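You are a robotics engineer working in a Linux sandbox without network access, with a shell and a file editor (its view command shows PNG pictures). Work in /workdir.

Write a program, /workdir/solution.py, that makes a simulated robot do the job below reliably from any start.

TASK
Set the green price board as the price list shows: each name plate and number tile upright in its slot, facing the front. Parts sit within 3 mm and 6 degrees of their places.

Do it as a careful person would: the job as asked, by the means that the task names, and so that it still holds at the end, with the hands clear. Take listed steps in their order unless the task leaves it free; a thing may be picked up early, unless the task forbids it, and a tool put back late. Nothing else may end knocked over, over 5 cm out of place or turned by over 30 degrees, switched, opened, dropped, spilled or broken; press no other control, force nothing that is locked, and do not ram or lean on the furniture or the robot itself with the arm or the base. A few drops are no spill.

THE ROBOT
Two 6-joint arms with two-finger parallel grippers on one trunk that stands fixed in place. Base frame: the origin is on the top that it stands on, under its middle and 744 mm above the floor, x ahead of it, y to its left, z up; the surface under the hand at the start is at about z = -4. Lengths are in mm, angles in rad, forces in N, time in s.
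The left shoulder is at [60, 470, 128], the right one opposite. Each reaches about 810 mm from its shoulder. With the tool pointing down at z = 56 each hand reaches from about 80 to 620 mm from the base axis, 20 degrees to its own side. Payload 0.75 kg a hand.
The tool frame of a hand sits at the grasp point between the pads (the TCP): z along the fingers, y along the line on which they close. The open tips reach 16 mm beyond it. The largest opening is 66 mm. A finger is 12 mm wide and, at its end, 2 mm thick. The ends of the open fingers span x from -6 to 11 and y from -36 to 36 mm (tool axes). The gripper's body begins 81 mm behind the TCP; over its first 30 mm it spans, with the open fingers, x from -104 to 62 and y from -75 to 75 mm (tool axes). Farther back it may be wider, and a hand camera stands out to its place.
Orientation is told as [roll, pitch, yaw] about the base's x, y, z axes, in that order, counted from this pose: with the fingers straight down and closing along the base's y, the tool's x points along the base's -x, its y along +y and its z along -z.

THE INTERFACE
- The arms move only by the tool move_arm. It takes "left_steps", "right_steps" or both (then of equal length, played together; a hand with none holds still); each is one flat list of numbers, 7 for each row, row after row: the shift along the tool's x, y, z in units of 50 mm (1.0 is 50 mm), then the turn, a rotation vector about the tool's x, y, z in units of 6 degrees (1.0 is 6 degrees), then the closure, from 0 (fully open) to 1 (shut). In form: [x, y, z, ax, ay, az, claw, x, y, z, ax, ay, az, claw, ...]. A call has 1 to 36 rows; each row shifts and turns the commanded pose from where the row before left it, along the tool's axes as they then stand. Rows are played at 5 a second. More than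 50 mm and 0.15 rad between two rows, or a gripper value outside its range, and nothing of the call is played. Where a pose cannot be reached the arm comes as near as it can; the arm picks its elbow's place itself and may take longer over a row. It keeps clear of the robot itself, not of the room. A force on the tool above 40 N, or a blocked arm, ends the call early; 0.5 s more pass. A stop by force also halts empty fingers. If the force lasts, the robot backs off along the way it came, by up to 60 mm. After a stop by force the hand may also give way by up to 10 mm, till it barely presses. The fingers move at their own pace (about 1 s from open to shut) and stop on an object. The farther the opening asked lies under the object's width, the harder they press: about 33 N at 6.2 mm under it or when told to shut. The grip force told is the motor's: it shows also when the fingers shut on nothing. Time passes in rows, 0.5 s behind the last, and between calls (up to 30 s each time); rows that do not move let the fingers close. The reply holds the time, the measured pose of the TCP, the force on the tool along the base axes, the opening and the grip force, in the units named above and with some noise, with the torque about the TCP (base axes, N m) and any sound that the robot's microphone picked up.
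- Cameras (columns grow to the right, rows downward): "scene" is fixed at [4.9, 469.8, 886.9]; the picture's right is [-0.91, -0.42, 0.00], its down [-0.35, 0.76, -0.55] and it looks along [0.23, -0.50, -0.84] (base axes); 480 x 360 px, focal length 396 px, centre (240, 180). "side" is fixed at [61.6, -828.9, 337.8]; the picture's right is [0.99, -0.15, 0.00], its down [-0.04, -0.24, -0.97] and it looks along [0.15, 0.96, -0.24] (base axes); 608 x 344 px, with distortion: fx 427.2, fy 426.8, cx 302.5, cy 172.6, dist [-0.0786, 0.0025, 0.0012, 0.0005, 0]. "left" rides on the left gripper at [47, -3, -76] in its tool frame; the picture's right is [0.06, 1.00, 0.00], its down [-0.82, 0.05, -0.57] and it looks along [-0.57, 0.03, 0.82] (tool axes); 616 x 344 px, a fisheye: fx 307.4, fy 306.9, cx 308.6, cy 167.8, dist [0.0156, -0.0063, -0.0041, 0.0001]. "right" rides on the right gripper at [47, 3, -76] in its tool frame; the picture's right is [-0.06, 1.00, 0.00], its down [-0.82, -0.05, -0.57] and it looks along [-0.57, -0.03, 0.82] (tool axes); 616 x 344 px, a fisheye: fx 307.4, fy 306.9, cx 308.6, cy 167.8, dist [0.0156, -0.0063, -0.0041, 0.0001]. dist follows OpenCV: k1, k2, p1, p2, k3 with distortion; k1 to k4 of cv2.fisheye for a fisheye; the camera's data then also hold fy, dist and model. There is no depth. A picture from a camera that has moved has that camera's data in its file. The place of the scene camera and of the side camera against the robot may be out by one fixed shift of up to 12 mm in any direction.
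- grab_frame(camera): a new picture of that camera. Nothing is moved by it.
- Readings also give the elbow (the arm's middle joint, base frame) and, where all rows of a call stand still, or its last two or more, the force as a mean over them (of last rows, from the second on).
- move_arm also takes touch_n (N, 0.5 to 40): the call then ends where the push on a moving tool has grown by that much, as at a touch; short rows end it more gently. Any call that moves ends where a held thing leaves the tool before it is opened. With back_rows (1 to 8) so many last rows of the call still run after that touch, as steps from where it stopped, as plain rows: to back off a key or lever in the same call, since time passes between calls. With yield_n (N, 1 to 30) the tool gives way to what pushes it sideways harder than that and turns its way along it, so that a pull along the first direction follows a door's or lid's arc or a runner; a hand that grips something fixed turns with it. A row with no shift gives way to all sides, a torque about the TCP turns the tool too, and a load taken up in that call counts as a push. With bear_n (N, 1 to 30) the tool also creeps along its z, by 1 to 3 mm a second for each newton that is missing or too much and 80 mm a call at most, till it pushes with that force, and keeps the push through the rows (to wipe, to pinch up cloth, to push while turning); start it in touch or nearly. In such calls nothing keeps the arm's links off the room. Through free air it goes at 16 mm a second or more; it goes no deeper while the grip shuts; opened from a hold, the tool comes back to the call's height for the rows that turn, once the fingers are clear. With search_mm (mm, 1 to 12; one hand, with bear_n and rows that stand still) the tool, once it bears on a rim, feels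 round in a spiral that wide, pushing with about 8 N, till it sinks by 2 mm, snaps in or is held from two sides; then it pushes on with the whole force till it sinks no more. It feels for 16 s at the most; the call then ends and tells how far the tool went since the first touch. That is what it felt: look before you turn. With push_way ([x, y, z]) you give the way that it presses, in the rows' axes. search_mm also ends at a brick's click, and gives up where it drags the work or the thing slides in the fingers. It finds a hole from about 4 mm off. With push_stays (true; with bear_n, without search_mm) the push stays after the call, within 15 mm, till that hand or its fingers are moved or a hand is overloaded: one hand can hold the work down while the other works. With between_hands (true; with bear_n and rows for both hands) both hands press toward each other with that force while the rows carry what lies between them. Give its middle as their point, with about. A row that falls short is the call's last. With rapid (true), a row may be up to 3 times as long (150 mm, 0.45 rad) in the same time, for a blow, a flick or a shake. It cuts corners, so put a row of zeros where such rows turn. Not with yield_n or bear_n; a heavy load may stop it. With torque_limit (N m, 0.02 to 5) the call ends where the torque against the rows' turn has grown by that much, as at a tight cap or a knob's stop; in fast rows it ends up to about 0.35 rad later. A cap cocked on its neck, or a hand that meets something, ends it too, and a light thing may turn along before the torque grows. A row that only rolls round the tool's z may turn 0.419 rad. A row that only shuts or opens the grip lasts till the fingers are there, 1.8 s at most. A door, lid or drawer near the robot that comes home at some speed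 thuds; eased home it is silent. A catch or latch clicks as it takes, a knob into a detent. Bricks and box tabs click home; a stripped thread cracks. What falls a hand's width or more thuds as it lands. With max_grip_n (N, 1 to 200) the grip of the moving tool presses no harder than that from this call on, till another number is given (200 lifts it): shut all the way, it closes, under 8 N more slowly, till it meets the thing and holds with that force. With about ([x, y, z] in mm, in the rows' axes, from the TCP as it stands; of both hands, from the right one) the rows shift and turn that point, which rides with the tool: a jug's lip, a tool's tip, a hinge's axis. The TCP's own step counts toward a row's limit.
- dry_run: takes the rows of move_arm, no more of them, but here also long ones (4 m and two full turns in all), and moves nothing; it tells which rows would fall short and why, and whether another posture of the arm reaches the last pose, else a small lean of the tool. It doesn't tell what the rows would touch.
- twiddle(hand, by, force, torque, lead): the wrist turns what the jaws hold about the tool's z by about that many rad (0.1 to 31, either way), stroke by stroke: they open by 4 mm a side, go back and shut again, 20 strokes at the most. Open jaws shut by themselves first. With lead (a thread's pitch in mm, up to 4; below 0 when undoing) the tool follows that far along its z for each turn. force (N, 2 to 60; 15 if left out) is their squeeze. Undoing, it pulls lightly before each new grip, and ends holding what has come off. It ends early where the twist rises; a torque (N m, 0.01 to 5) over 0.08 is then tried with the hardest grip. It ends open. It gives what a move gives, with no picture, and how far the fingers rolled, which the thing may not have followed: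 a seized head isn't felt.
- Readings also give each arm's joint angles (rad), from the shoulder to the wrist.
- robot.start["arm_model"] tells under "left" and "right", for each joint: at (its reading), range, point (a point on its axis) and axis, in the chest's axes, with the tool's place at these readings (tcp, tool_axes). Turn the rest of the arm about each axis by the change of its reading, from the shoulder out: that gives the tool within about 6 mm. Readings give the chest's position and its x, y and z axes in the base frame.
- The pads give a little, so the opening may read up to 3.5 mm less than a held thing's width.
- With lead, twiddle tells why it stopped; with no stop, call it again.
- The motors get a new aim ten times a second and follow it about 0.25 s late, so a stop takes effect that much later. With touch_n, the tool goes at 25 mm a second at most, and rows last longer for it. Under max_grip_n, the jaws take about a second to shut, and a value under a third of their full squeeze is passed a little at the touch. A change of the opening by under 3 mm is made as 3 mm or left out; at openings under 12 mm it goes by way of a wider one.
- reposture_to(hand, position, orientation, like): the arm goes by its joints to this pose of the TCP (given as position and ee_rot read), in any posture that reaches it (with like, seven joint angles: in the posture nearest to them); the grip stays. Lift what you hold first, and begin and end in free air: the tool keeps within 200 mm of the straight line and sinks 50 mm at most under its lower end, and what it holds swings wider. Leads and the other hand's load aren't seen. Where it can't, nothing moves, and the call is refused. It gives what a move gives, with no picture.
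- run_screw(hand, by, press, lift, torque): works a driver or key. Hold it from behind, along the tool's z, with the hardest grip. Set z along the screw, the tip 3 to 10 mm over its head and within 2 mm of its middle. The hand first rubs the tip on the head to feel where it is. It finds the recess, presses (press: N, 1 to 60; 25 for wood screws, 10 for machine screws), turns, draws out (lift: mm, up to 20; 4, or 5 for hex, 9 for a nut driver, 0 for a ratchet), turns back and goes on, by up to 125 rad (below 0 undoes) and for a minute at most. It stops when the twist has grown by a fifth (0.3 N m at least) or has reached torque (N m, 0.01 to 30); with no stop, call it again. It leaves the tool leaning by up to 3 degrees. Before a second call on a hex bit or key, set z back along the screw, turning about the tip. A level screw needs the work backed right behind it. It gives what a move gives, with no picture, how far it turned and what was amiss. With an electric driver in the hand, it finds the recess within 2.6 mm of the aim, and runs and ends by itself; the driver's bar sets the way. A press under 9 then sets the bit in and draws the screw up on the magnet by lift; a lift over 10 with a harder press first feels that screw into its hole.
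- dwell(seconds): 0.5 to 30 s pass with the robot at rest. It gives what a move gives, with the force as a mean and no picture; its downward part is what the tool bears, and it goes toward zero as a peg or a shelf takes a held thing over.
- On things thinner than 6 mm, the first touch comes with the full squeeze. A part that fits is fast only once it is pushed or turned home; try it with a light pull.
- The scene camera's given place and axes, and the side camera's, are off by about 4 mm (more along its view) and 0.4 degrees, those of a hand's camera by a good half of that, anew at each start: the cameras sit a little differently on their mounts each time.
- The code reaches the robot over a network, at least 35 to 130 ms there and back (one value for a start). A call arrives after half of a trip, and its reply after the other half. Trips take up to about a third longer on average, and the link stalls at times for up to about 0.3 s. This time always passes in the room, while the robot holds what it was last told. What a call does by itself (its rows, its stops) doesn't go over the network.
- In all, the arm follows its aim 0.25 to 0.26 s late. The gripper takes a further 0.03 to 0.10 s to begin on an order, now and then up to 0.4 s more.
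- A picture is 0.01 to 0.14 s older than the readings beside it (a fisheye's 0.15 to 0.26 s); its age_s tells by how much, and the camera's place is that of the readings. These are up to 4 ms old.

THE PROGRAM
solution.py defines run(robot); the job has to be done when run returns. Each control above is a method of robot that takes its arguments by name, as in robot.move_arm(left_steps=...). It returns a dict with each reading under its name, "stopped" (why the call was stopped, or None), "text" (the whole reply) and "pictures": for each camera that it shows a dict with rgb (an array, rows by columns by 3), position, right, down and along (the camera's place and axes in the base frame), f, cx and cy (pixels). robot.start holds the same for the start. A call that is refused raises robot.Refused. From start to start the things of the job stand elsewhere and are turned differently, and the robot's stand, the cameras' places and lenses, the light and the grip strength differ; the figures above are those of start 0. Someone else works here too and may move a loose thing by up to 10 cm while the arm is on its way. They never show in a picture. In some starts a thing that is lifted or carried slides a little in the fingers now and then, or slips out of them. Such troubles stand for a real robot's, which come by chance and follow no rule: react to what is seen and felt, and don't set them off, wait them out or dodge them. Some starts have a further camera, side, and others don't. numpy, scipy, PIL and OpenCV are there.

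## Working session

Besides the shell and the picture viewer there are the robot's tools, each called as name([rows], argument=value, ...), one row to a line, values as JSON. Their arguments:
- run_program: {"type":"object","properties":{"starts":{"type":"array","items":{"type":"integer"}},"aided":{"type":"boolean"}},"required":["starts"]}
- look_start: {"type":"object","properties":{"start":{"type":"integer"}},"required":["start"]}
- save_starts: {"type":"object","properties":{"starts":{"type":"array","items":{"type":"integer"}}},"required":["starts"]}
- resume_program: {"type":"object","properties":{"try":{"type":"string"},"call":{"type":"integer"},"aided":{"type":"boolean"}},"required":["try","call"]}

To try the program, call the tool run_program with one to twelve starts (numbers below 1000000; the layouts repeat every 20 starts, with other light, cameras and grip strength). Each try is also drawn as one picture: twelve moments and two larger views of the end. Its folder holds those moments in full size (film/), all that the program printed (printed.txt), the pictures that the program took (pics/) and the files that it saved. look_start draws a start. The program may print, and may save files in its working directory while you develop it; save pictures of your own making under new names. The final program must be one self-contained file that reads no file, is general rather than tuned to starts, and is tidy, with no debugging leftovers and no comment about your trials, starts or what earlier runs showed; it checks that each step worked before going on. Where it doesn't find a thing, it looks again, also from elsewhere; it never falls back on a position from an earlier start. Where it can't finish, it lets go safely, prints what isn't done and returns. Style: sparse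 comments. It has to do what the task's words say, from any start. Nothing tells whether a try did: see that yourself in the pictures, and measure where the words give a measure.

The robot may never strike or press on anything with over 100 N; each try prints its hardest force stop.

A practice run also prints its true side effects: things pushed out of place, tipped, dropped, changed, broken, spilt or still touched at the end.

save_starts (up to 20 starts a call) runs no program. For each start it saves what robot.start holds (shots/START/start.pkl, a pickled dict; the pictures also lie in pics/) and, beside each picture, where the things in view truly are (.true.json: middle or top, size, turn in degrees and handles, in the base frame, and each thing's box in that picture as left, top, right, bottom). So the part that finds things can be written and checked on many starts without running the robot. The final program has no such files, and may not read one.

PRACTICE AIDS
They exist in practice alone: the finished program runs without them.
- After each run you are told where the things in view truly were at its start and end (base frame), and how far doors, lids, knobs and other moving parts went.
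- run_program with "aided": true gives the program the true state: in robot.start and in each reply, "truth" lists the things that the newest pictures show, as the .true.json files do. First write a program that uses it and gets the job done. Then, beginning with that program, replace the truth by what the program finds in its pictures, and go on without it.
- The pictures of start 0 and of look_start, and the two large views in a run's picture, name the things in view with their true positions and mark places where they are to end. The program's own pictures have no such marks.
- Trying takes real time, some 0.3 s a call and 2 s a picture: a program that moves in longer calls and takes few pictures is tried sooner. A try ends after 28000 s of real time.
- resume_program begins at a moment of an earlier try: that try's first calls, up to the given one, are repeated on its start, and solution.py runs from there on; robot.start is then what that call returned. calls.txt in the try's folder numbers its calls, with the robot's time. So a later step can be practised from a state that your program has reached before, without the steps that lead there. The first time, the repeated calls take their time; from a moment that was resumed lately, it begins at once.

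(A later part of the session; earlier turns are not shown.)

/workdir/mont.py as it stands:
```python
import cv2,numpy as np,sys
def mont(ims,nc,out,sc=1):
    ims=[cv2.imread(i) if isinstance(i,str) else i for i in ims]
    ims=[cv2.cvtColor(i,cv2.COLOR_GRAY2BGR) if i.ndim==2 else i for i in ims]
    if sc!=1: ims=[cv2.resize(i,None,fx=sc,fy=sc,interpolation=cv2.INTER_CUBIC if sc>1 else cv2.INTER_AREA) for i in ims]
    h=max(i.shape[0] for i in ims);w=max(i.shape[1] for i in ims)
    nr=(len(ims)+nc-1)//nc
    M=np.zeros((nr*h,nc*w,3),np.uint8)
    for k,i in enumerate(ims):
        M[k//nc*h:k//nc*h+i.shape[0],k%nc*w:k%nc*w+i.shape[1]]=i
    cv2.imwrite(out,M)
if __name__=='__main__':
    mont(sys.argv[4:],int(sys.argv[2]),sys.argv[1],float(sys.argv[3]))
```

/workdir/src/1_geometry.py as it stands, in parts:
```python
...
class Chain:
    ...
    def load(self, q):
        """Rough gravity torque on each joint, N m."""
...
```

```bash
cd /workdir && ls && cat build.py && cat src/1_geometry.py
```

```text
build.py
cal.pkl
cal.py
core.py
fing.py
fing2.py
geo.py
geo2.py
geo3.py
geo4.py
kin.py
lst.py
mont.py
o.txt
pics
runs
shots
solution.py
src
start0
t_disc.py
v
vis.py
import glob,sys
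core=''.join(open(f).read() for f in sorted(glob.glob('/workdir/src/[0-9]*.py'))).rstrip()+'\n'
open('/workdir/core.py','w').write(core)
if len(sys.argv)>1:
    extra='' if sys.argv[1]=='final' else open('/workdir/src/dev.py').read()+''.join(open(f).read() for f in sys.argv[2:])
    open('/workdir/solution.py','w').write(core+extra)
"""Sets the price board from the price list, guided by the two hand cameras.

Poses are 4x4 matrices in mm. The frame of a thing or part has its origin under
its middle, x to the right as seen from the front, y to the back and z up.
"""
import itertools

import cv2
import numpy as np
from scipy import ndimage
from scipy.optimize import linear_sum_assignment
from scipy.spatial.transform import Rotation

DEG = np.pi / 180
TILE, PLATE, THICK, TALL, SUNK = 34.0, 130.0, 6.0, 52.0, 11.0


class Trouble(Exception):
    """A step did not work."""


# ---------------------------------------------------------------- geometry

def frame(rotation=None, place=(0, 0, 0)):
    pose = np.eye(4)
    if rotation is not None:
        pose[:3, :3] = rotation
    pose[:3, 3] = place
    return pose


def shift(x=0.0, y=0.0, z=0.0):
    return frame(None, (x, y, z))


def turn(axis, angle):
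    i, j = {"x": (1, 2), "y": (2, 0), "z": (0, 1)}[axis]
    pose = np.eye(4)
    pose[i, i] = pose[j, j] = np.cos(angle)
    pose[j, i] = np.sin(angle)
    pose[i, j] = -pose[j, i]
    return pose


def inv(pose):
    return frame(pose[:3, :3].T, -pose[:3, :3].T @ pose[:3, 3])


def apply(pose, points):
    return np.asarray(points) @ pose[:3, :3].T + pose[:3, 3]


def twist(v):
    return frame(cv2.Rodrigues(np.array(v[3:], float))[0], v[:3])


def untwist(pose):
    return np.r_[pose[:3, 3], Rotation.from_matrix(pose[:3, :3]).as_rotvec()]


def adjoint(pose):
    r = pose[:3, :3]
    return np.block([[r, np.cross(np.eye(3), pose[:3, 3]) @ r], [np.zeros((3, 3)), r]])


def spread(pose, mm, degrees):
    """Covariance of a twist that has these deviations along the axes of pose."""
    root = adjoint(pose) * np.r_[np.ones(3) * mm, np.ones(3) * degrees * DEG]
    return root @ root.T


def unit(v):
    return v / (np.linalg.norm(v, axis=-1, keepdims=True) + 1e-12)


def corners(x, y, z):
    return np.array(list(itertools.product(x, y, z)), float)


class Chain:
    """Kinematics of one arm: waist, shoulder, elbow and a three-joint wrist."""

    def __init__(self, model, chest):
        points = np.array(model["point"], float)
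        upper = points[3] - points[1]
        self.sign = np.sign(model["axis"][0][2])
        self.shoulder = points[1] + chest
        self.upper = np.linalg.norm(upper)
        self.fore = np.linalg.norm(points[5] - points[3])
        self.hand = np.linalg.norm(np.array(model["tcp"]) - points[5])
        waist = self.sign * model["at"][0]
        self.crank = np.arctan2(upper[:2] @ [np.cos(waist), np.sin(waist)], upper[2]) - model["at"][1]
        self.limits = np.delete(np.array(model["range"], float), 2, axis=0)
        # Keep away from the stretched elbow and the straight wrist.
        self.limits[2, 0], self.limits[4, 0] = self.crank + 0.12, 0.12

    def forward(self, q):
        waist = turn("z", self.sign * q[0])
        fore = waist @ turn("y", q[1] + q[2])
        pose = fore @ turn("z", self.sign * q[3]) @ turn("y", q[4]) @ turn("z", self.sign * q[5])
        pose[:3, 3] = (self.shoulder + self.upper * (waist @ turn("y", q[1] + self.crank))[:3, 2]
                       + self.fore * fore[:3, 2] + self.hand * pose[:3, 2])
        return pose

    def inverse(self, pose):
        d = pose[:3, 3] - self.hand * pose[:3, 2] - self.shoulder
        far, a, b = np.linalg.norm(d), self.upper, self.fore
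        waist, line = np.arctan2(d[1], d[0]), np.arctan2(np.hypot(d[0], d[1]), d[2])
        upper = line - np.arccos(np.clip((a * a + far * far - b * b) / (2 * a * far), -1, 1))
        fore = line + np.arccos(np.clip((b * b + far * far - a * a) / (2 * b * far), -1, 1))
        w = (turn("z", waist) @ turn("y", fore)).T @ pose
        return np.array([self.sign * waist, upper - self.crank, fore - upper + self.crank,
                         self.sign * np.arctan2(w[1, 2], w[0, 2]), np.arccos(np.clip(w[2, 2], -1, 1)),
                         self.sign * np.arctan2(w[2, 1], -w[2, 0])])

    def leeway(self, q):
        return min((q - self.limits[:, 0]).min(), (self.limits[:, 1] - q).min())

    def load(self, q):
        """Rough gravity torque on each joint, N m."""
        s, c = np.sin(q[1] + q[2]), np.cos(q[1] + q[2])
        elbow = 3.4 * s + 0.55 * (s * np.cos(q[4]) + c * np.cos(q[3]) * np.sin(q[4]))
        return np.array([0, elbow + 6.6 * np.sin(q[1] + self.crank), elbow,
                         -0.55 * s * np.sin(q[3]) * np.sin(q[4]),
                         0.55 * (c * np.sin(q[4]) + s * np.cos(q[3]) * np.cos(q[4])), 0])
```

```bash
cd /workdir && cat src/2_vision.py
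```

```text
# ---------------------------------------------------------------- pictures

WOOD, GREEN, HOLE, GREY, WHITE = range(5)
# Typical colour of an upright and of a level face of each material.
SHADES = np.array([(215, 170, 120), (215, 170, 120), (22, 42, 26), (60, 105, 75), (20, 30, 22), (20, 30, 22),
                   (65, 60, 58), (110, 108, 112), (140, 128, 112), (240, 232, 215)], float)
# Outline of a shut finger as its camera sees it: inner edge, tip, back, knuckle.
FINGER = np.array([(-34.0, 9.0, -74.4), (-24.66, 6.35, -49.05), (-1.4, -0.23, 14.15), (8.83, 0.01, 15.21),
                   (17.84, 24.61, -34.68), (26.5, 25.3, -46.2), (26.9, 26.5, -52.0), (24.4, 27.0, -57.4),
                   (18.6, 27.9, -59.9), (3.0, 28.0, -72.0)])
RANDOM = np.random.default_rng(0)


class Shot:
    """A picture of a hand's fisheye camera."""

    def __init__(self, picture):
        self.rgb = np.asarray(picture["rgb"], np.float32)
        self.linear = ((self.rgb + 8) / 255) ** 2.2
        self.focal = np.array([picture["f"], picture.get("fy", picture["f"])])
        self.centre = np.array([picture["cx"], picture["cy"]]) - 0.5
        self.bend = np.r_[np.array(picture["dist"], float)[::-1], 1.0]
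        axes = np.column_stack([picture["right"], picture["down"], picture["along"]])
        self.told_pose = frame(Rotation.from_matrix(axes).as_matrix(), picture["position"])
        v, u = np.indices(self.rgb.shape[:2])
        self.mask = (np.hypot(u - self.centre[0], v - self.centre[1]) < 1.07 * self.focal[0]).astype(np.uint8)
        self.hide([])

    def project(self, points):
        r = np.hypot(points[..., 0], points[..., 1]) + 1e-9
        angle = np.minimum(np.arctan2(r, points[..., 2]), 1.5)
        return points[..., :2] * (angle * np.polyval(self.bend, angle ** 2) / r)[..., None] * self.focal + self.centre

    def rays(self, uv):
        xy = (uv - self.centre) / self.focal
        angle = r = np.linalg.norm(xy, axis=-1, keepdims=True) + 1e-9
        for _ in range(4):
            angle = r / np.polyval(self.bend, angle ** 2)
        return np.concatenate([xy / r * np.sin(angle), np.cos(angle)], -1)

    @staticmethod
    def sample(image, uv):
        return cv2.remap(image, uv.astype(np.float32), None, cv2.INTER_LINEAR)

    def hide(self, polygons):
        """Masks the polygons; self.room is each pixel's distance from what is masked."""
        for polygon in polygons:
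            cv2.fillPoly(self.mask, [np.round(polygon).astype(np.int32)], 0)
        self.room = cv2.distanceTransform(np.pad(self.mask, 1), cv2.DIST_L2, 3)[1:-1, 1:-1].copy()

    def hide_fingers(self, mount, opening):
        outline = np.linspace(FINGER[:-1], FINGER[1:], 6, axis=1).reshape(-1, 3) + [0, opening / 2, 0]
        sides = [self.project(apply(inv(mount), outline * [1, s, 1])) for s in (-1, 1)]
        self.hide([np.vstack([uv, uv[[-1, 0]] + [0, 999]]) for uv in sides])

    def normals(self, points, ways):
        """Pixels of edge points, the edges' normals there and their pixels per mm."""
        uv = self.project(points)
        along = (self.project(points + 0.1 * ways) - uv) * 10
        return uv, unit(along)[:, ::-1] * [1, -1], np.linalg.norm(along, axis=1)

    def jacobian(self, points, normal):
        uv = self.project(points)
        move = np.stack([((self.project(points + 0.01 * e) - uv) * normal).sum(1) * 100 for e in np.eye(3)], 1)
        return np.hstack([move, np.cross(points, move)])

    def slopes(self, uv, normal, contrast, reach):
        """Relative change of colour towards contrast, at each pixel along the normals."""
        grid = uv[:, None] + np.arange(-reach - 3, reach + 4.0)[:, None] * normal[:, None]
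        along = (normal[:, ::-1] * [1, -1])[:, None]
        line = sum(self.sample(self.linear, grid + k * along) for k in (-1.5, 0, 1.5))
        level = ndimage.gaussian_filter1d(line, 7.0, axis=1, mode="reflect") * 2.2 + 1e-3
        slope = ndimage.gaussian_filter1d(line, 1.0, axis=1, order=1, mode="nearest") / level
        return ((slope * contrast[:, None]).sum(2) * (self.sample(self.room, grid) > 3.5))[:, 3:-3]


def strongest(slopes, floor=0.04):
    """Offset of the best edge in each row, and whether there is one."""
    reach = slopes.shape[1] // 2
    offsets = np.arange(1 - reach, reach)
    a, b, c = slopes[:, :-2], slopes[:, 1:-1], slopes[:, 2:]
    peak = (b > a) & (b >= c) & (b > floor) & (a * c != 0)
    score = peak * np.minimum(b, 0.25) * np.exp(-2.0 * (offsets / reach) ** 2)
    at = np.arange(len(slopes)), score.argmax(1)
    a, b, c = a[at], b[at], c[at]
    return offsets[at[1]] + np.clip(0.5 * (a - c) / (a - 2 * b + c - 1e-9), -1, 1), score[at] > 0


def fit_mount(told, shots):
    """The camera's pose on its hand, from the fingers' outlines in (shot, opening) pairs."""
    spans = [(1, 0.05, 0.95, 24), (2, 0.25, 0.75, 6), (3, 0.12, 0.82, 18)]
    points = np.vstack([FINGER[k] + np.linspace(a, b, n)[:, None] * (FINGER[k + 1] - FINGER[k]) for k, a, b, n in spans])
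    ways = np.vstack([np.tile(unit(FINGER[k + 1] - FINGER[k]), (n, 1)) for k, _, _, n in spans])
    prior = 0.3 * np.linalg.inv(spread(np.eye(4), 1.8, 0.17))
    mount = told
    for reach in (28, 20, 14, 9, 6, 4):
        found = []
        for (shot, opening), side in itertools.product(shots, (-1, 1)):
            seen = apply(inv(mount), (points + [0, opening / 2, 0]) * [1, side, 1])
            uv, normal, _ = shot.normals(seen, side * ways * [1, side, 1] @ mount[:3, :3])
            slopes = shot.slopes(uv, normal, np.full((len(uv), 3), 0.58), reach)
            found.append((shot.jacobian(seen, normal), *strongest(slopes, 0.1)))
        jac, off, ok = map(np.concatenate, zip(*found))
        step = np.zeros(6)
        for k in range(8):
            weight = ok / (1 + ((off - jac @ step) / max(0.7, reach / (1 + k))) ** 2) ** 2
            step = np.linalg.solve(jac.T * weight @ jac + prior,
                                   jac.T @ (weight * off) - prior @ untwist(inv(mount) @ told))
        mount = mount @ inv(twist(step))
    return mount, np.mean(ok & (abs(off - jac @ step) < 1))


class Solid:
    """A shape made of boxes (x0, x1, y0, y1, z0, z1, material), with points along its edges."""

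    def __init__(self, boxes, pitch=3.0):
        boxes = np.array(boxes, float)
        self.low, self.high, self.material = boxes[:, 0:6:2], boxes[:, 1:6:2], boxes[:, 6].astype(int)
        self.pitch = pitch
        points, axes, owners = [], [], []
        for box, size in enumerate(self.high - self.low):
            for axis, corner in itertools.product(range(3), itertools.product((0.0, 1.0), repeat=2)):
                n = int(round(size[axis] / pitch))
                if n and (size[2] > 1.5 or corner[1]):
                    share = np.insert(np.tile(corner, (n, 1)), axis, (np.arange(n) + 0.5) / n, axis=1)
                    points.append(self.low[box] + share * size)
                    axes += [axis] * n
                    owners += [box] * n
        self.points, self.axis, self.owner = np.vstack(points), np.array(axes), np.array(owners)
        # A slot looks dark from part way down its bevel.
        self.marks = self.points - np.outer(self.material[self.owner] == HOLE, [0, 0, 1.1])

    def cast(self, view, rays):
        """Distance to the first hit of each camera ray, and the shade there."""
        origin, scale = inv(view)[:3, 3], 1 / (rays @ view[:3, :3] + 1e-12)[:, None]
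        a, b = (self.low - origin) * scale, (self.high - origin) * scale
        entries = np.minimum(a, b)
        near = entries.max(2)
        near[(near > np.maximum(a, b).min(2)) | (near < 0)] = np.inf
        at = np.arange(len(rays)), near.argmin(1)
        return near[at], np.where(np.isfinite(near[at]), 2 * self.material[at[1]] + (entries[at].argmax(1) == 2), 0)


class Edges:
    """The edge points of a solid that should show in a shot, among other (solid, relative pose) pairs."""

    def __init__(self, shot, solid, view, others=()):
        def cast(rays):
            hits = [solid.cast(view, rays)] + [other.cast(view @ pose, rays) for other, pose in others]
            far, shade = map(np.array, zip(*hits))
            return far.min(0), shade[far.argmin(0), np.arange(len(rays))]

        points = apply(view, solid.points)
        index = np.flatnonzero(shot.sample(shot.room, shot.project(points)[None])[0] > 6)
        index = index[cast(points[index])[0] > 0.997]
        uv, normal, scale = shot.normals(points[index], view[:3, :3].T[solid.axis[index]])
        shade = [cast(shot.rays(uv + k * normal))[1] for k in (2.5, 0.15, -0.15, -2.5)]
        contrast = np.log((SHADES[shade[0]] + 25) / (SHADES[shade[3]] + 25))
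        keep = (np.linalg.norm(contrast, axis=1) > 0.45) & (shade[0] == shade[1]) & (shade[2] == shade[3])
        self.index, self.normal, self.contrast = index[keep], normal[keep], unit(contrast[keep])
        self.weight = np.minimum(1, scale[keep] * solid.pitch / 4)
        self.marks = solid.marks[self.index]
        self.uv = shot.project(apply(view, self.marks))


class Fit:
    """The pose of a solid in the camera's frame, fitted to a shot's edges from a guess and its covariance."""

    def __init__(self, shot, solid, guess, doubt, others=(), least=30):
        self.shot, self.solid, self.others, self.least = shot, solid, others, least
        self.view, self.quality, self.support, self.info = guess, 0.0, 0.0, np.zeros((6, 6))
        if self.search(doubt) and self.search(doubt / 6):
            self.refine(guess, np.linalg.inv(doubt))

    def look(self):
        self.edges = Edges(self.shot, self.solid, self.view, self.others)
        return len(self.edges.index) >= self.least

    def search(self, doubt):
        if not self.look():
            return False
        e = self.edges
        some = RANDOM.permutation(len(e.index))[:400]
        root = np.linalg.cholesky(doubt)
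        jac = self.shot.jacobian(apply(self.view, e.marks[some]), e.normal[some]) @ root
        scatter = np.percentile(np.linalg.norm(jac, axis=1), 70)
        reach = int(np.clip(3 * scatter, 8, 70))
        slopes = np.clip(self.shot.slopes(e.uv[some], e.normal[some], e.contrast[some], reach) / 0.2, -0.3, 1)
        weight = e.weight[some] / e.weight[some].sum()
        tries = np.vstack([np.zeros(6), RANDOM.normal(size=(1500, 6))])
        for blur in np.geomspace(max(scatter / 3, 1.5), 1, 5):
            soft = ndimage.maximum_filter1d(slopes, 2 * int(blur) - 1, axis=1)
            soft = ndimage.gaussian_filter1d(soft, 0.7 * blur, axis=1)
            soft[:, [0, -1]] = 0
            at = np.clip(np.rint(tries @ jac.T).astype(int) + reach, 0, 2 * reach)
            best = tries[np.argsort(0.003 * (tries ** 2).sum(1) - soft[np.arange(len(jac)), at] @ weight)[:50]]
            stride = np.linalg.cholesky(np.linalg.inv(jac.T @ jac / len(jac) / (0.4 * blur) ** 2 + 4 * np.eye(6)))
            tries = np.vstack([best, np.repeat(best, 29, axis=0) + RANDOM.normal(size=(1450, 6)) @ stride.T])
        self.view = twist(root @ best[0]) @ self.view
        return True

    def refine(self, guess, prior):
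        for reach in (6, 4, 3):
            if not self.look():
                return
            e = self.edges
            off, ok = strongest(self.shot.slopes(e.uv, e.normal, e.contrast, reach))
            target = e.uv + off[:, None] * e.normal
            for k in range(6):
                points = apply(self.view, e.marks)
                jac = self.shot.jacobian(points, e.normal)
                miss = ((target - self.shot.project(points)) * e.normal).sum(1)
                weight = e.weight * ok / (1 + (miss / max(0.9, reach / (2 + k))) ** 2) ** 2
                self.info = jac.T * weight @ jac
                pull = jac.T @ (weight * miss) - prior @ untwist(self.view @ inv(guess))
                self.view = twist(np.linalg.solve(self.info + prior, pull)) @ self.view
        self.agree = ok & (abs(miss) < 1.5)
        self.support = e.weight @ self.agree
        # Long edges say nothing about a shift along them, so the cross edges are judged apart.
        long = self.solid.axis[e.index] == 0
        self.quality = min((e.weight @ (self.agree & group) + 2) / (e.weight @ group + 3) for group in (long, ~long))


def colour_odds(shot, material):
    """How much each pixel speaks for (+) or against (-) a material, judged against the wooden top."""
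    logs = np.log(cv2.GaussianBlur(shot.rgb, (0, 0), 1.2) + 4)
    warm, yellow, light = logs[..., 0] - logs[..., 1], logs[..., 1] - logs[..., 2], logs[..., 1]
    wood = (shot.room > 0) & (warm > 0.1) & (warm < 0.45) & (yellow > 0.22) & (light > 4.4)
    top = [np.median(v[wood]) for v in (warm, yellow, light)] if wood.sum() > 2000 else (0.23, 0.34, 5.1)
    warm, yellow, light = warm - top[0] + 0.23, yellow - top[1] + 0.34, light - top[2]
    if material == GREEN:
        odds = np.where(warm < -0.12, 1.0, np.where(light < -1.1, 0.0, -1.0))
    else:
        plain = (warm > -0.12) & (warm + yellow < 0.36)
        if material == GREY:
            odds = np.where(plain & (light > -1.35), np.where(light < -0.12, 1.0, 0.0), -1.0)
        else:
            odds = np.where(plain, np.where(light > -0.12, 1.0, -0.5), np.where(warm > 0.5, 1.0, -1.0))
    return (odds * (shot.room > 2)).astype(np.float32)


def rough_poses(shot, camera, solid, tilt, material, level, count):
    """Places (x, y, yaw) on the table at which the solid's outline covers pixels of its colour."""
    odds = colour_odds(shot, material)
    v, u = np.nonzero(cv2.blur(odds, (9, 9)) > 0.5)
    rays = shot.rays(np.c_[u, v]) @ camera[:3, :3].T
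    middle = apply(tilt, (solid.low.min(0) + solid.high.max(0)) / 2)
    spots = (camera[:3, 3] + rays * (level + middle[2] - camera[2, 3]) / np.minimum(rays[:, 2:], -1e-3))[:, :2]
    spots = spots[(spots[:, 0] > 0) & (spots[:, 0] < 850) & (abs(spots[:, 1]) < 580)]
    if len(spots) < 300:
        return []
    size = solid.high - solid.low
    faces = [(box, axis, end) for box in range(len(size)) for axis in range(3) for end in (0, 1)]
    areas = np.array([np.prod(size[box]) / size[box, axis] * (axis < 2 or end) * (solid.material[box] == material)
                      for box, axis, end in faces])
    box, axis, end = np.array(faces)[RANDOM.choice(len(faces), 300, p=areas / areas.sum())].T
    share = RANDOM.random((len(box), 3))
    share[np.arange(len(box)), axis] = end
    points, normals = solid.low[box] + share * size[box], np.eye(3)[axis] * (2 * end - 1)[:, None]
    probe = (points + 0.5 * normals)[:, None]
    outer = ~((probe > solid.low) & (probe < solid.high)).all(2).any(1)
    points, normals = apply(tilt, points[outer]), normals[outer] @ tilt[:3, :3].T

    def cover(tries):
        turns = Rotation.from_euler("z", tries[:, 2:]).as_matrix().transpose(0, 2, 1)
        sight = points @ turns + (np.c_[tries[:, :2], np.full(len(tries), level)] - camera[:3, 3])[:, None]
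        area = np.maximum(0, -(sight * (normals @ turns)).sum(2)) / np.linalg.norm(sight, axis=2) ** 3
        return (area * shot.sample(odds, shot.project(sight @ camera[:3, :3]))).sum(1)

    tries = np.c_[spots[RANDOM.integers(len(spots), size=2500)] + RANDOM.normal(0, 30, (2500, 2)),
                  RANDOM.uniform(-np.pi, np.pi, 2500)]
    for stride in (1.0, 0.6, 0.3, 0.0):
        best = []
        for pose in tries[np.argsort(-cover(tries))]:
            if all(np.hypot(*(pose - other)[:2]) > 45 or np.cos(pose[2] - other[2]) < 0.85 for other in best):
                best.append(pose)
                if len(best) == count:
                    break
        tries = np.repeat(best, 100, axis=0)
        tries = np.vstack([best, tries + RANDOM.normal(size=tries.shape) * [16, 16, 0.16] * stride])
    return best
```

```bash
cd /workdir && cat src/3_world.py && cat t_disc.py && cat solution.py
```

```text
# ---------------------------------------------------------------- what is where

class Part:
    """A name plate or a number tile."""

    def __init__(self, width):
        self.width = width
        self.face = None
        self.box = np.array([-width / 2, width / 2, -THICK / 2, THICK / 2, 0, TALL, WHITE])
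        self.solid = Solid([self.box], 1.0)


class Slot:
    def __init__(self, thing, x, y, rim, width, part=None):
        self.thing, self.width, self.part = thing, width, part
        self.seat = shift(x, y, rim - SUNK)
        self.along = 0.0

    def boxes(self):
        x, y, z = self.seat[:3, 3]
        boxes = []
        if self.part:
            boxes.append(self.part.box + [x + self.along, x + self.along, y, y, z, z, 0])
        if not self.part or self.part.width < self.width:
            half, rim = self.width / 2 + 2, z + SUNK
            boxes.append((x - half, x + half, y - 5, y + 5, rim, rim + 0.01, HOLE))
        return boxes


class Thing:
    """Something that stands on the table."""

    def __init__(self, name, material, body, tilt=np.eye(4), pitch=3.0):
        self.name, self.material, self.body, self.tilt, self.pitch = name, material, body, tilt, pitch
        self.slots = []
        self.found = False
        self.shape = None, None

    def solid(self):
        boxes = np.array(self.body + [box for slot in self.slots for box in slot.boxes()], float)
        if not np.array_equal(boxes, self.shape[0]):
            self.shape = boxes, Solid(boxes, self.pitch)
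        return self.shape[1]


def make_board():
    board = Thing("price board", GREEN, [])
    for y, rim in ((-50, 24), (0, 57), (50, 90)):
        board.body.append((-162, 162, y - 25, y + 25, 0, rim, GREEN))
        board.body += [(x - half, x + half, y - 2.5, y + 2.5, rim, rim + 30, GREEN) for x, half in ((-4, 9), (58, 5.5))]
        board.slots += [Slot(board, x, y, rim, w) for x, w in ((-86, PLATE), (30, TILE), (86, TILE), (128, TILE))]
    return board


def make_holder(name, length, rows, columns, width):
    holder = Thing(name, GREY, [])
    for row in range(rows):
        y, rim = 46 * (row - (rows - 1) / 2), 18 + 10 * row
        holder.body.append((-length / 2, length / 2, y - 23, y + 23, 0, rim, GREY))
        holder.slots += [Slot(holder, 46 * (k - (columns - 1) / 2), y, rim, width, Part(width)) for k in range(columns)]
    return holder


def make_sheet():
    return Thing("price list", WHITE, [(-210, 210, 0, 270, -1, 0, WHITE), (-210, 210, 270, 322, -1, 0, GREEN)],
                 shift(y=-88) @ turn("x", 55 * DEG), 6.0)


class World:
    """A Kalman filter over the things' places and the errors of both arms' readings."""

    # Per arm: joint offsets, sag per N m, pose of the base, pose of the camera, passing error of the hand.
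    OFFSET, SAG, BASE, MOUNT, DRIFT = (slice(k, k + 6) for k in range(0, 30, 6))
    PLAY = np.array([0.8, 0.8, 0.8, 0.005, 0.005, 0.004])
    ARM_DOUBT = np.r_[[0.02, 0.02, 0.035, 0.04, 0.04, 0.04], [0, 0.003, 0.008, 0.02, 0.02, 0],
                      [1.5] * 3, [0.004] * 3, [0.3] * 3, [0.002] * 3, PLAY]

    def __init__(self):
        self.board, self.sheet = make_board(), make_sheet()
        self.tiles = make_holder("tile holder", 194, 3, 4, TILE)
        self.plates = make_holder("plate holder", 156, 4, 1, PLATE)
        self.things = [self.board, self.tiles, self.plates, self.sheet]
        self.cells = {"left": np.arange(30), "right": np.arange(30, 60), "table": np.array([60])}
        self.state = np.r_[np.zeros(60), -4.0]
        self.doubt = np.diag(np.r_[self.ARM_DOUBT, self.ARM_DOUBT, 4.0] ** 2)

    @property
    def level(self):
        return self.state[self.cells["table"][0]]

    def put(self, thing, place):
        """Takes place (x, y, yaw) as a loose guess for the thing."""
        if thing not in self.cells:
            self.cells[thing] = len(self.state) + np.arange(3)
            self.state, self.doubt = np.pad(self.state, (0, 3)), np.pad(self.doubt, (0, 3))
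        cells = self.cells[thing]
        self.state[cells] = place
        self.doubt[cells] = self.doubt[:, cells] = 0
        self.loosen(thing, 60, 20)
        thing.found = True

    def loosen(self, thing, mm, degrees):
        cells = self.cells[thing]
        self.doubt[cells, cells] += np.array([mm, mm, degrees * DEG]) ** 2

    def pose(self, thing, state=None):
        state = self.state if state is None else state
        x, y, yaw = state[self.cells[thing]]
        return shift(x, y, state[self.cells["table"][0]]) @ turn("z", yaw) @ thing.tilt

    def seat(self, slot):
        return self.pose(slot.thing) @ slot.seat @ shift(slot.along)

    def tool(self, arm, q, state=None):
        """Where the hand truly is when its joints read q."""
        errors = (self.state if state is None else state)[self.cells[arm.side]]
        base = shift(*arm.chain.shoulder)
        hand = arm.chain.forward(q + errors[self.OFFSET] + errors[self.SAG] * arm.chain.load(q))
        return base @ twist(errors[self.BASE]) @ inv(base) @ hand @ twist(errors[self.DRIFT])

    def mount(self, arm, state=None):
        return arm.mount @ twist((self.state if state is None else state)[self.cells[arm.side][self.MOUNT]])

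    def camera(self, arm, state=None):
        return self.tool(arm, arm.q, state) @ self.mount(arm, state)

    def joints(self, arm, pose):
        """The readings at which the hand truly is at pose, and their distance from the limits."""
        errors = self.state[self.cells[arm.side]]
        base = shift(*arm.chain.shoulder)
        true = arm.chain.inverse(base @ inv(base @ twist(errors[self.BASE])) @ pose @ inv(twist(errors[self.DRIFT])))
        q = true - errors[self.OFFSET]
        q = q - errors[self.SAG] * arm.chain.load(q - errors[self.SAG] * arm.chain.load(q))
        return q, min(arm.chain.leeway(q), true[2] - arm.chain.limits[2, 0])

    def drift(self, arm, travel):
        """The passing error of a hand changes as its joints move."""
        cells = self.cells[arm.side][self.DRIFT]
        kept = np.exp(-0.04 - travel / 0.4)
        self.state[cells] *= kept
        self.doubt[cells] *= kept
        self.doubt[:, cells] *= kept
        self.doubt[cells, cells] += (1 - kept ** 2) * self.PLAY ** 2

    def expect(self, arm, thing, state=None):
        """The thing's pose in the arm's camera, and its derivative by the state."""
        state = self.state if state is None else state
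        view = inv(self.camera(arm, state)) @ self.pose(thing, state)
        jac = np.zeros((6, len(state)))
        for cell in np.r_[self.cells[arm.side], self.cells[thing], self.cells["table"]]:
            near = state.copy()
            near[cell] += 1e-5
            change = inv(self.camera(arm, near)) @ self.pose(thing, near) @ inv(view)
            jac[:, cell] = change[[0, 1, 2, 2, 0, 1], [3, 3, 3, 1, 2, 0]] * 1e5
        return view, jac

    def absorb(self, arm, thing, fit):
        state = self.state
        for _ in range(3):
            view, jac = self.expect(arm, thing, state)
            gain = self.doubt @ jac.T @ fit.info @ np.linalg.inv(np.eye(6) + jac @ self.doubt @ jac.T @ fit.info)
            state = self.state + gain @ (untwist(fit.view @ inv(view)) + jac @ (state - self.state))
        doubt = self.doubt - gain @ jac @ self.doubt
        self.state, self.doubt = state, (doubt + doubt.T) / 2

    def around(self, pose, but=None):
        return [(t.solid(), inv(pose) @ self.pose(t)) for t in self.things if t.found and t is not but]

    def track(self, arm, shot, thing):
        """Fits the thing where it should be; returns the fit if it is there."""
        self.loosen(thing, 0.15, 0.05)
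        view, jac = self.expect(arm, thing)
        doubt = 2 * jac @ self.doubt @ jac.T
        others = self.around(self.pose(thing), thing)
        fit = Fit(shot, thing.solid(), view, doubt, others)
        if fit.quality < 0.8:
            nudged = doubt + spread(view @ inv(thing.tilt), (6, 6, 0), np.array([0, 0, 3]))
            wider = Fit(shot, thing.solid(), view, nudged, others)
            if wider.quality > max(fit.quality + 0.1, 0.7):
                fit = wider
                self.loosen(thing, 6, 3)
        if fit.quality < 0.62 or fit.support < 25:
            return None
        self.absorb(arm, thing, fit)
        return fit

    def discover(self, arm, shot, thing):
        """Seeks the thing anywhere in the shot."""
        camera, fits = self.camera(arm), []
        cells = self.cells[arm.side][self.OFFSET]
        unsure = np.sqrt(self.doubt[cells[4], cells[4]]) / DEG
        for x, y, yaw in rough_poses(shot, camera, thing.solid(), thing.tilt, thing.material, self.level, 8):
            stand = shift(x, y, self.level) @ turn("z", yaw)
            doubt = spread(inv(camera) @ stand, (14, 14, 3 + 4 * unsure), np.array([0.5 + unsure, 0.5 + unsure, 7]))
            fit = Fit(shot, thing.solid(), inv(camera) @ stand @ thing.tilt, doubt,
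                      self.around(stand @ thing.tilt, thing))
            if fit.quality > 0.7 and fit.support > 120:
                fits.append(fit)
        if not fits:
            return None
        fit = max(fits, key=lambda f: f.support * f.quality ** 3)
        stand = camera @ fit.view @ inv(thing.tilt)
        self.put(thing, (stand[0, 3], stand[1, 3], np.arctan2(stand[1, 0], stand[0, 0])))
        self.absorb(arm, thing, fit)
        return fit


import pickle,time,sys
from core import *
import core
np.set_printoptions(suppress=True,precision=1,linewidth=170)
class A: pass
def rp(r,h): return frame(Rotation.from_euler('xyz',r[h+'_ee_rot']).as_matrix()@np.diag([-1.,1,-1]),r[h+'_position'])
for s in map(int,sys.argv[1:]):
    L=pickle.load(open(f'runs/004_start{s}/log.pkl','rb'));st=L[0][3];tr={}
    for e in L:
        for t in e[3].get('truth',[]): tr[t['name']]=t
    arms={}
    for h in('left','right'):
        a=A();a.side=h;a.chain=Chain(st['arm_model'][h],st['chest position']);sh=Shot(st['pictures'][h]);a.mount,q=fit_mount(inv(rp(st,h))@sh.told_pose,[(sh,st[h+'_opening'])]);arms[h]=a
    n=-1
    for k,h,T,r in L:
        if k!='pic': last=r;continue
        n+=1
        if n not in (0,1,2,3,7,8): continue
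        a=arms[h];a.q=a.chain.inverse(rp(last,h));sh=Shot(r['pictures'][h]);sh.hide_fingers(a.mount,last[h+'_opening']);o=[];t0=time.time()
        for j in range(4):
            w=World();t=w.things[j];f=w.discover(a,sh,t)
            if f:
                x=w.state[w.cells[t]];u=tr.get(t.name)
                o.append(f"{t.name[:7]} q{f.quality:.2f} s{f.support:.0f} "+(f"e{np.hypot(*(x[:2]-u['centre'][:2])):.0f}/{(x[2]/DEG-u['yaw']+180)%360-180:.0f}" if u else str(x*[1,1,57])))
        print(s,n,' | '.join(o),round(time.time()-t0))
import numpy as np, pickle, time
from scipy.spatial.transform import Rotation as Rot
R0=np.diag([-1.,1,-1])
def pose(r,h):
    T=np.eye(4);T[:3,:3]=Rot.from_euler('xyz',r[h+'_ee_rot']).as_matrix()@R0;T[:3,3]=r[h+'_position'];return T
def mk(p,yaw,lean=0,roll=0):
    T=np.eye(4);T[:3,:3]=Rot.from_euler('ZYX',[yaw,-lean,roll],degrees=True).as_matrix()@R0;T[:3,3]=p;return T
def rows(A,B,c,v=30,w=0.12):
    d=B[:3,3]-A[:3,3];rv=Rot.from_matrix(A[:3,:3].T@B[:3,:3]).as_rotvec()
    n=max(1,int(np.ceil(max(np.linalg.norm(d)/v,np.linalg.norm(rv)/w))))
    out=[]
    for i in range(n):
        R=A[:3,:3]@Rot.from_rotvec(rv*i/n).as_matrix()
        out+=list(R.T@d/n/50)+list(np.degrees(rv)/n/6)+[c]
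    return [float(x) for x in out]
def Rz(a): c,s=np.cos(a),np.sin(a);return np.array([[c,-s,0],[s,c,0],[0,0,1]])
def Ry(a): c,s=np.cos(a),np.sin(a);return np.array([[c,0,s],[0,1,0],[-s,0,c]])
L1,L2,L3,OFF=305.85,300.,199.8,0.19596
LIM=np.array([[-3.05433, 3.05433], [-1.81514, 1.22173], [0.03491, 3.10669], [-3.05433, 3.05433], [-1.8326, 2.19911], [-3.05433, 3.05433]])
def fk(q,h):
    s=1 if h=='right' else -1
    A=Rz(s*q[0]);B=A@Ry(q[1]+q[2]);R=B@Rz(s*q[3])@Ry(q[4])@Rz(s*q[5])
    T=np.eye(4);T[:3,:3]=R;T[:3,3]=np.array([60,-470*s,128])+L1*(A@Ry(q[1]+OFF))[:,2]+L2*B[:,2]+L3*R[:,2];return T
def ik(T,h):
    s=1 if h=='right' else -1
    d=T[:3,3]-L3*T[:3,2]-[60,-470*s,128];D=np.linalg.norm(d)
    if D>L1+L2-1: return None
    phi=np.arctan2(d[1],d[0]);a=np.arctan2(np.hypot(*d[:2]),d[2])
    u=a-np.arccos((L1**2+D*D-L2**2)/(2*L1*D));f=a+np.arccos((L2**2+D*D-L1**2)/(2*L2*D))
    W=(Rz(phi)@Ry(f)).T@T[:3,:3]
    q=np.array([s*phi,u-OFF,f-u+OFF,s*np.arctan2(W[1,2],W[0,2]),np.arccos(W[2,2]),s*np.arctan2(W[2,1],-W[2,0])])
    return q if np.all((q>LIM[:,0]+.03)&(q<LIM[:,1]-.03)) else None
def jq(r,h): return np.delete(np.array(r[h+'_joint angles']),2)
def run(robot):
    log=[('start',None,None,robot.start)]
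    cmd={h:pose(robot.start,h) for h in('left','right')}
    def go(h,T,c=0,hold=2):
        r=robot.move_arm(**{h+'_steps':rows(cmd[h],T,c)+[0,0,0,0,0,0,c]*hold})
        cmd[h]=T
        if r['stopped'] or [k for k in r if 'reach' in k]: print(h,T[:3,3],r['stopped'],[r[k] for k in r if 'reach' in k])
        log.append(('move',h,T,r))
    def pic(h):
        r=robot.grab_frame(camera=h);log.append(('pic',h,None,r));return r
    for h,s in(('left',1),('right',-1)):
        go(h,mk([230,s*340,330],0,-8));pic(h)
    for h,s in(('left',1),('right',-1)):
        go(h,mk([200,s*110,300],-s*10));pic(h)
        go(h,mk([270,s*110,270],-s*10,25));pic(h)
        go(h,mk([330,s*500,260],s*10,-15));pic(h)
        go(h,mk([330,s*500,260],s*10,-15),.5,6);pic(h)
        go(h,mk([330,s*500,260],s*10,-15),.9,6);pic(h)
    pic('scene')
    pickle.dump(log,open('log.pkl','wb'))
```

```bash
cd /workdir && python3 mont.py v/m.png 2 1.3 start0/pics/000_scene.png start0/pics/000_side.png start0/pics/000_left.png start0/pics/000_right.png; ls runs/004_start1 runs/004_start1/pics; python3 -c "
import pickle
L=pickle.load(open('runs/004_start1/log.pkl','rb'))
st=L[0][3]
print([k for k in st])
print(st['truth'][0]); print(st['truth'][-1]); print([t['name'] for t in st['truth']])
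print(L[1][3]['text']); print([k for k in L[1][3]]); print([k for k in L[2][3]])
print(st['arm_model']['left'])
"
```

```text
runs/004_start1:
calls.txt
film
film.png
log.pkl
pics
printed.txt
solution.py

runs/004_start1/pics:
000_left.json
000_left.png
000_right.json
000_right.png
000_scene.json
000_scene.png
000_side.json
000_side.png
002_left.json
002_left.png
005_right.json
005_right.png
007_left.json
007_left.png
009_left.json
009_left.png
012_left.json
012_left.png
014_left.json
014_left.png
017_left.json
017_left.png
019_right.json
019_right.png
021_right.json
021_right.png
024_right.json
024_right.png
026_right.json
026_right.png
028_right.json
028_right.png
029_scene.json
029_scene.png
['stopped', 'text', 'time_s', 'left_position', 'left_ee_rot', 'left_contact_force', 'left_moment', 'left_opening', 'left_grip_force', 'left_joint angles', 'left_elbow', 'right_position', 'right_ee_rot', 'right_contact_force', 'right_moment', 'right_opening', 'right_grip_force', 'right_joint angles', 'right_elbow', 'chest position', 'chest axes', 'truth', 'pictures', 'arm_model']
{'name': 'price board', 'centre': [268.0, 47.0, 52.0], 'size': [324.0, 150.0, 120.0], 'yaw': -109.0, 'tilt': 0, 'foot_top_z': [-8.0, 112.0]}
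{'name': 'number three tile', 'centre': [139.0, -182.0, 35.0], 'size': [34.0, 6.0, 52.0], 'yaw': -84.0, 'tilt': 0, 'foot_top_z': [9.0, 61.0]}
['price board', 'kiwi name plate', 'number zero tile', 'number seven tile', 'number five tile', 'avocado name plate', 'number one tile', 'number four tile', 'number eight tile', 'lime name plate', 'number zero tile', 'number five tile', 'number nine tile', 'number six tile', 'price list', 'number three tile']
time_s: 3.0
left_position: [232.3, 339.7, 329.5]
left_ee_rot: [-0.01, 0.136, 0.0]
left_contact_force: [1.5, -2.3, 2.1]
left_mean force: [1.94, -1.7, 2.0]
left_moment: [-0.03, -0.05, 0.02]
left_opening: 66.1
left_grip_force: 0.0
left_joint angles: [0.571, -0.349, 0.0, 1.59, 0.091, 2.009, 0.604]
left_elbow: [21.0, 495.1, 430.1]
right_position: [286.5, -209.0, 317.7]
right_ee_rot: [-0.005, 0.005, 0.002]
right_contact_force: [0.3, 1.1, 0.7]
right_mean force: [0.2, 0.1, 0.22]
right_moment: [-0.02, -0.01, -0.04]
right_opening: 66.1
right_grip_force: 0.0
right_joint angles: [0.855, 0.005, 0.0, 1.264, 0.002, 1.881, 0.853]
right_elbow: [99.9, -424.1, 427.9]
left joints allow a turn about the tool's z of: [3.665, -2.443]
chest position: [-0.1, -0.3, 128.1]
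chest axes: [[1.0, 0.0, 0.0], [0.0, 1.0, 0.0], [0.0, 0.0, 1.0]]
['stopped', 'text', 'time_s', 'left_position', 'left_ee_rot', 'left_contact_force', 'left_mean force', 'left_moment', 'left_opening', 'left_grip_force', 'left_joint angles', 'left_elbow', 'right_position', 'right_ee_rot', 'right_contact_force', 'right_mean force', 'right_moment', 'right_opening', 'right_grip_force', 'right_joint angles', 'right_elbow', "left joints allow a turn about the tool's z of", 'chest position', 'chest axes', 'truth', 'pictures']
['stopped', 'text', 'taken', 'truth', 'pictures']
{'at': [1.06709, 0.4393, 0.0, 0.80652, 0.0, 1.91061, 1.0664], 'range': [[-3.05433, 3.05433], [-1.81514, 1.22173], [0.0, 0.0], [0.03491, 3.10669], [-3.05433, 3.05433], [-1.8326, 2.19911], [-3.05433, 3.05433]], 'point': [[60.0, 470.0, -48.0], [60.0, 470.0, 0.0], [60.0, 470.0, 0.0], [147.6, 311.1, 246.2], [239.1, 145.1, 310.1], [284.8, 62.1, 342.0], [284.1, 63.4, 237.3]], 'axis': [[0.0, 0.0, -1.0], [0.8758, 0.4827, 0.0], [0.0, 0.0, 0.0], [0.8758, 0.4827, 0.0], [-0.4575, 0.8299, -0.3193], [0.8758, 0.4827, 0.0], [0.0072, -0.013, 0.9999]], 'slides': [False, False, False, False, False, False, False], 'tcp': [283.5, 64.7, 142.3], 'tool_axes': [[-1.0, -0.0002, 0.0064], [-0.0001, 0.9999, 0.013], [-0.0064, 0.013, -0.9999]]}
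```

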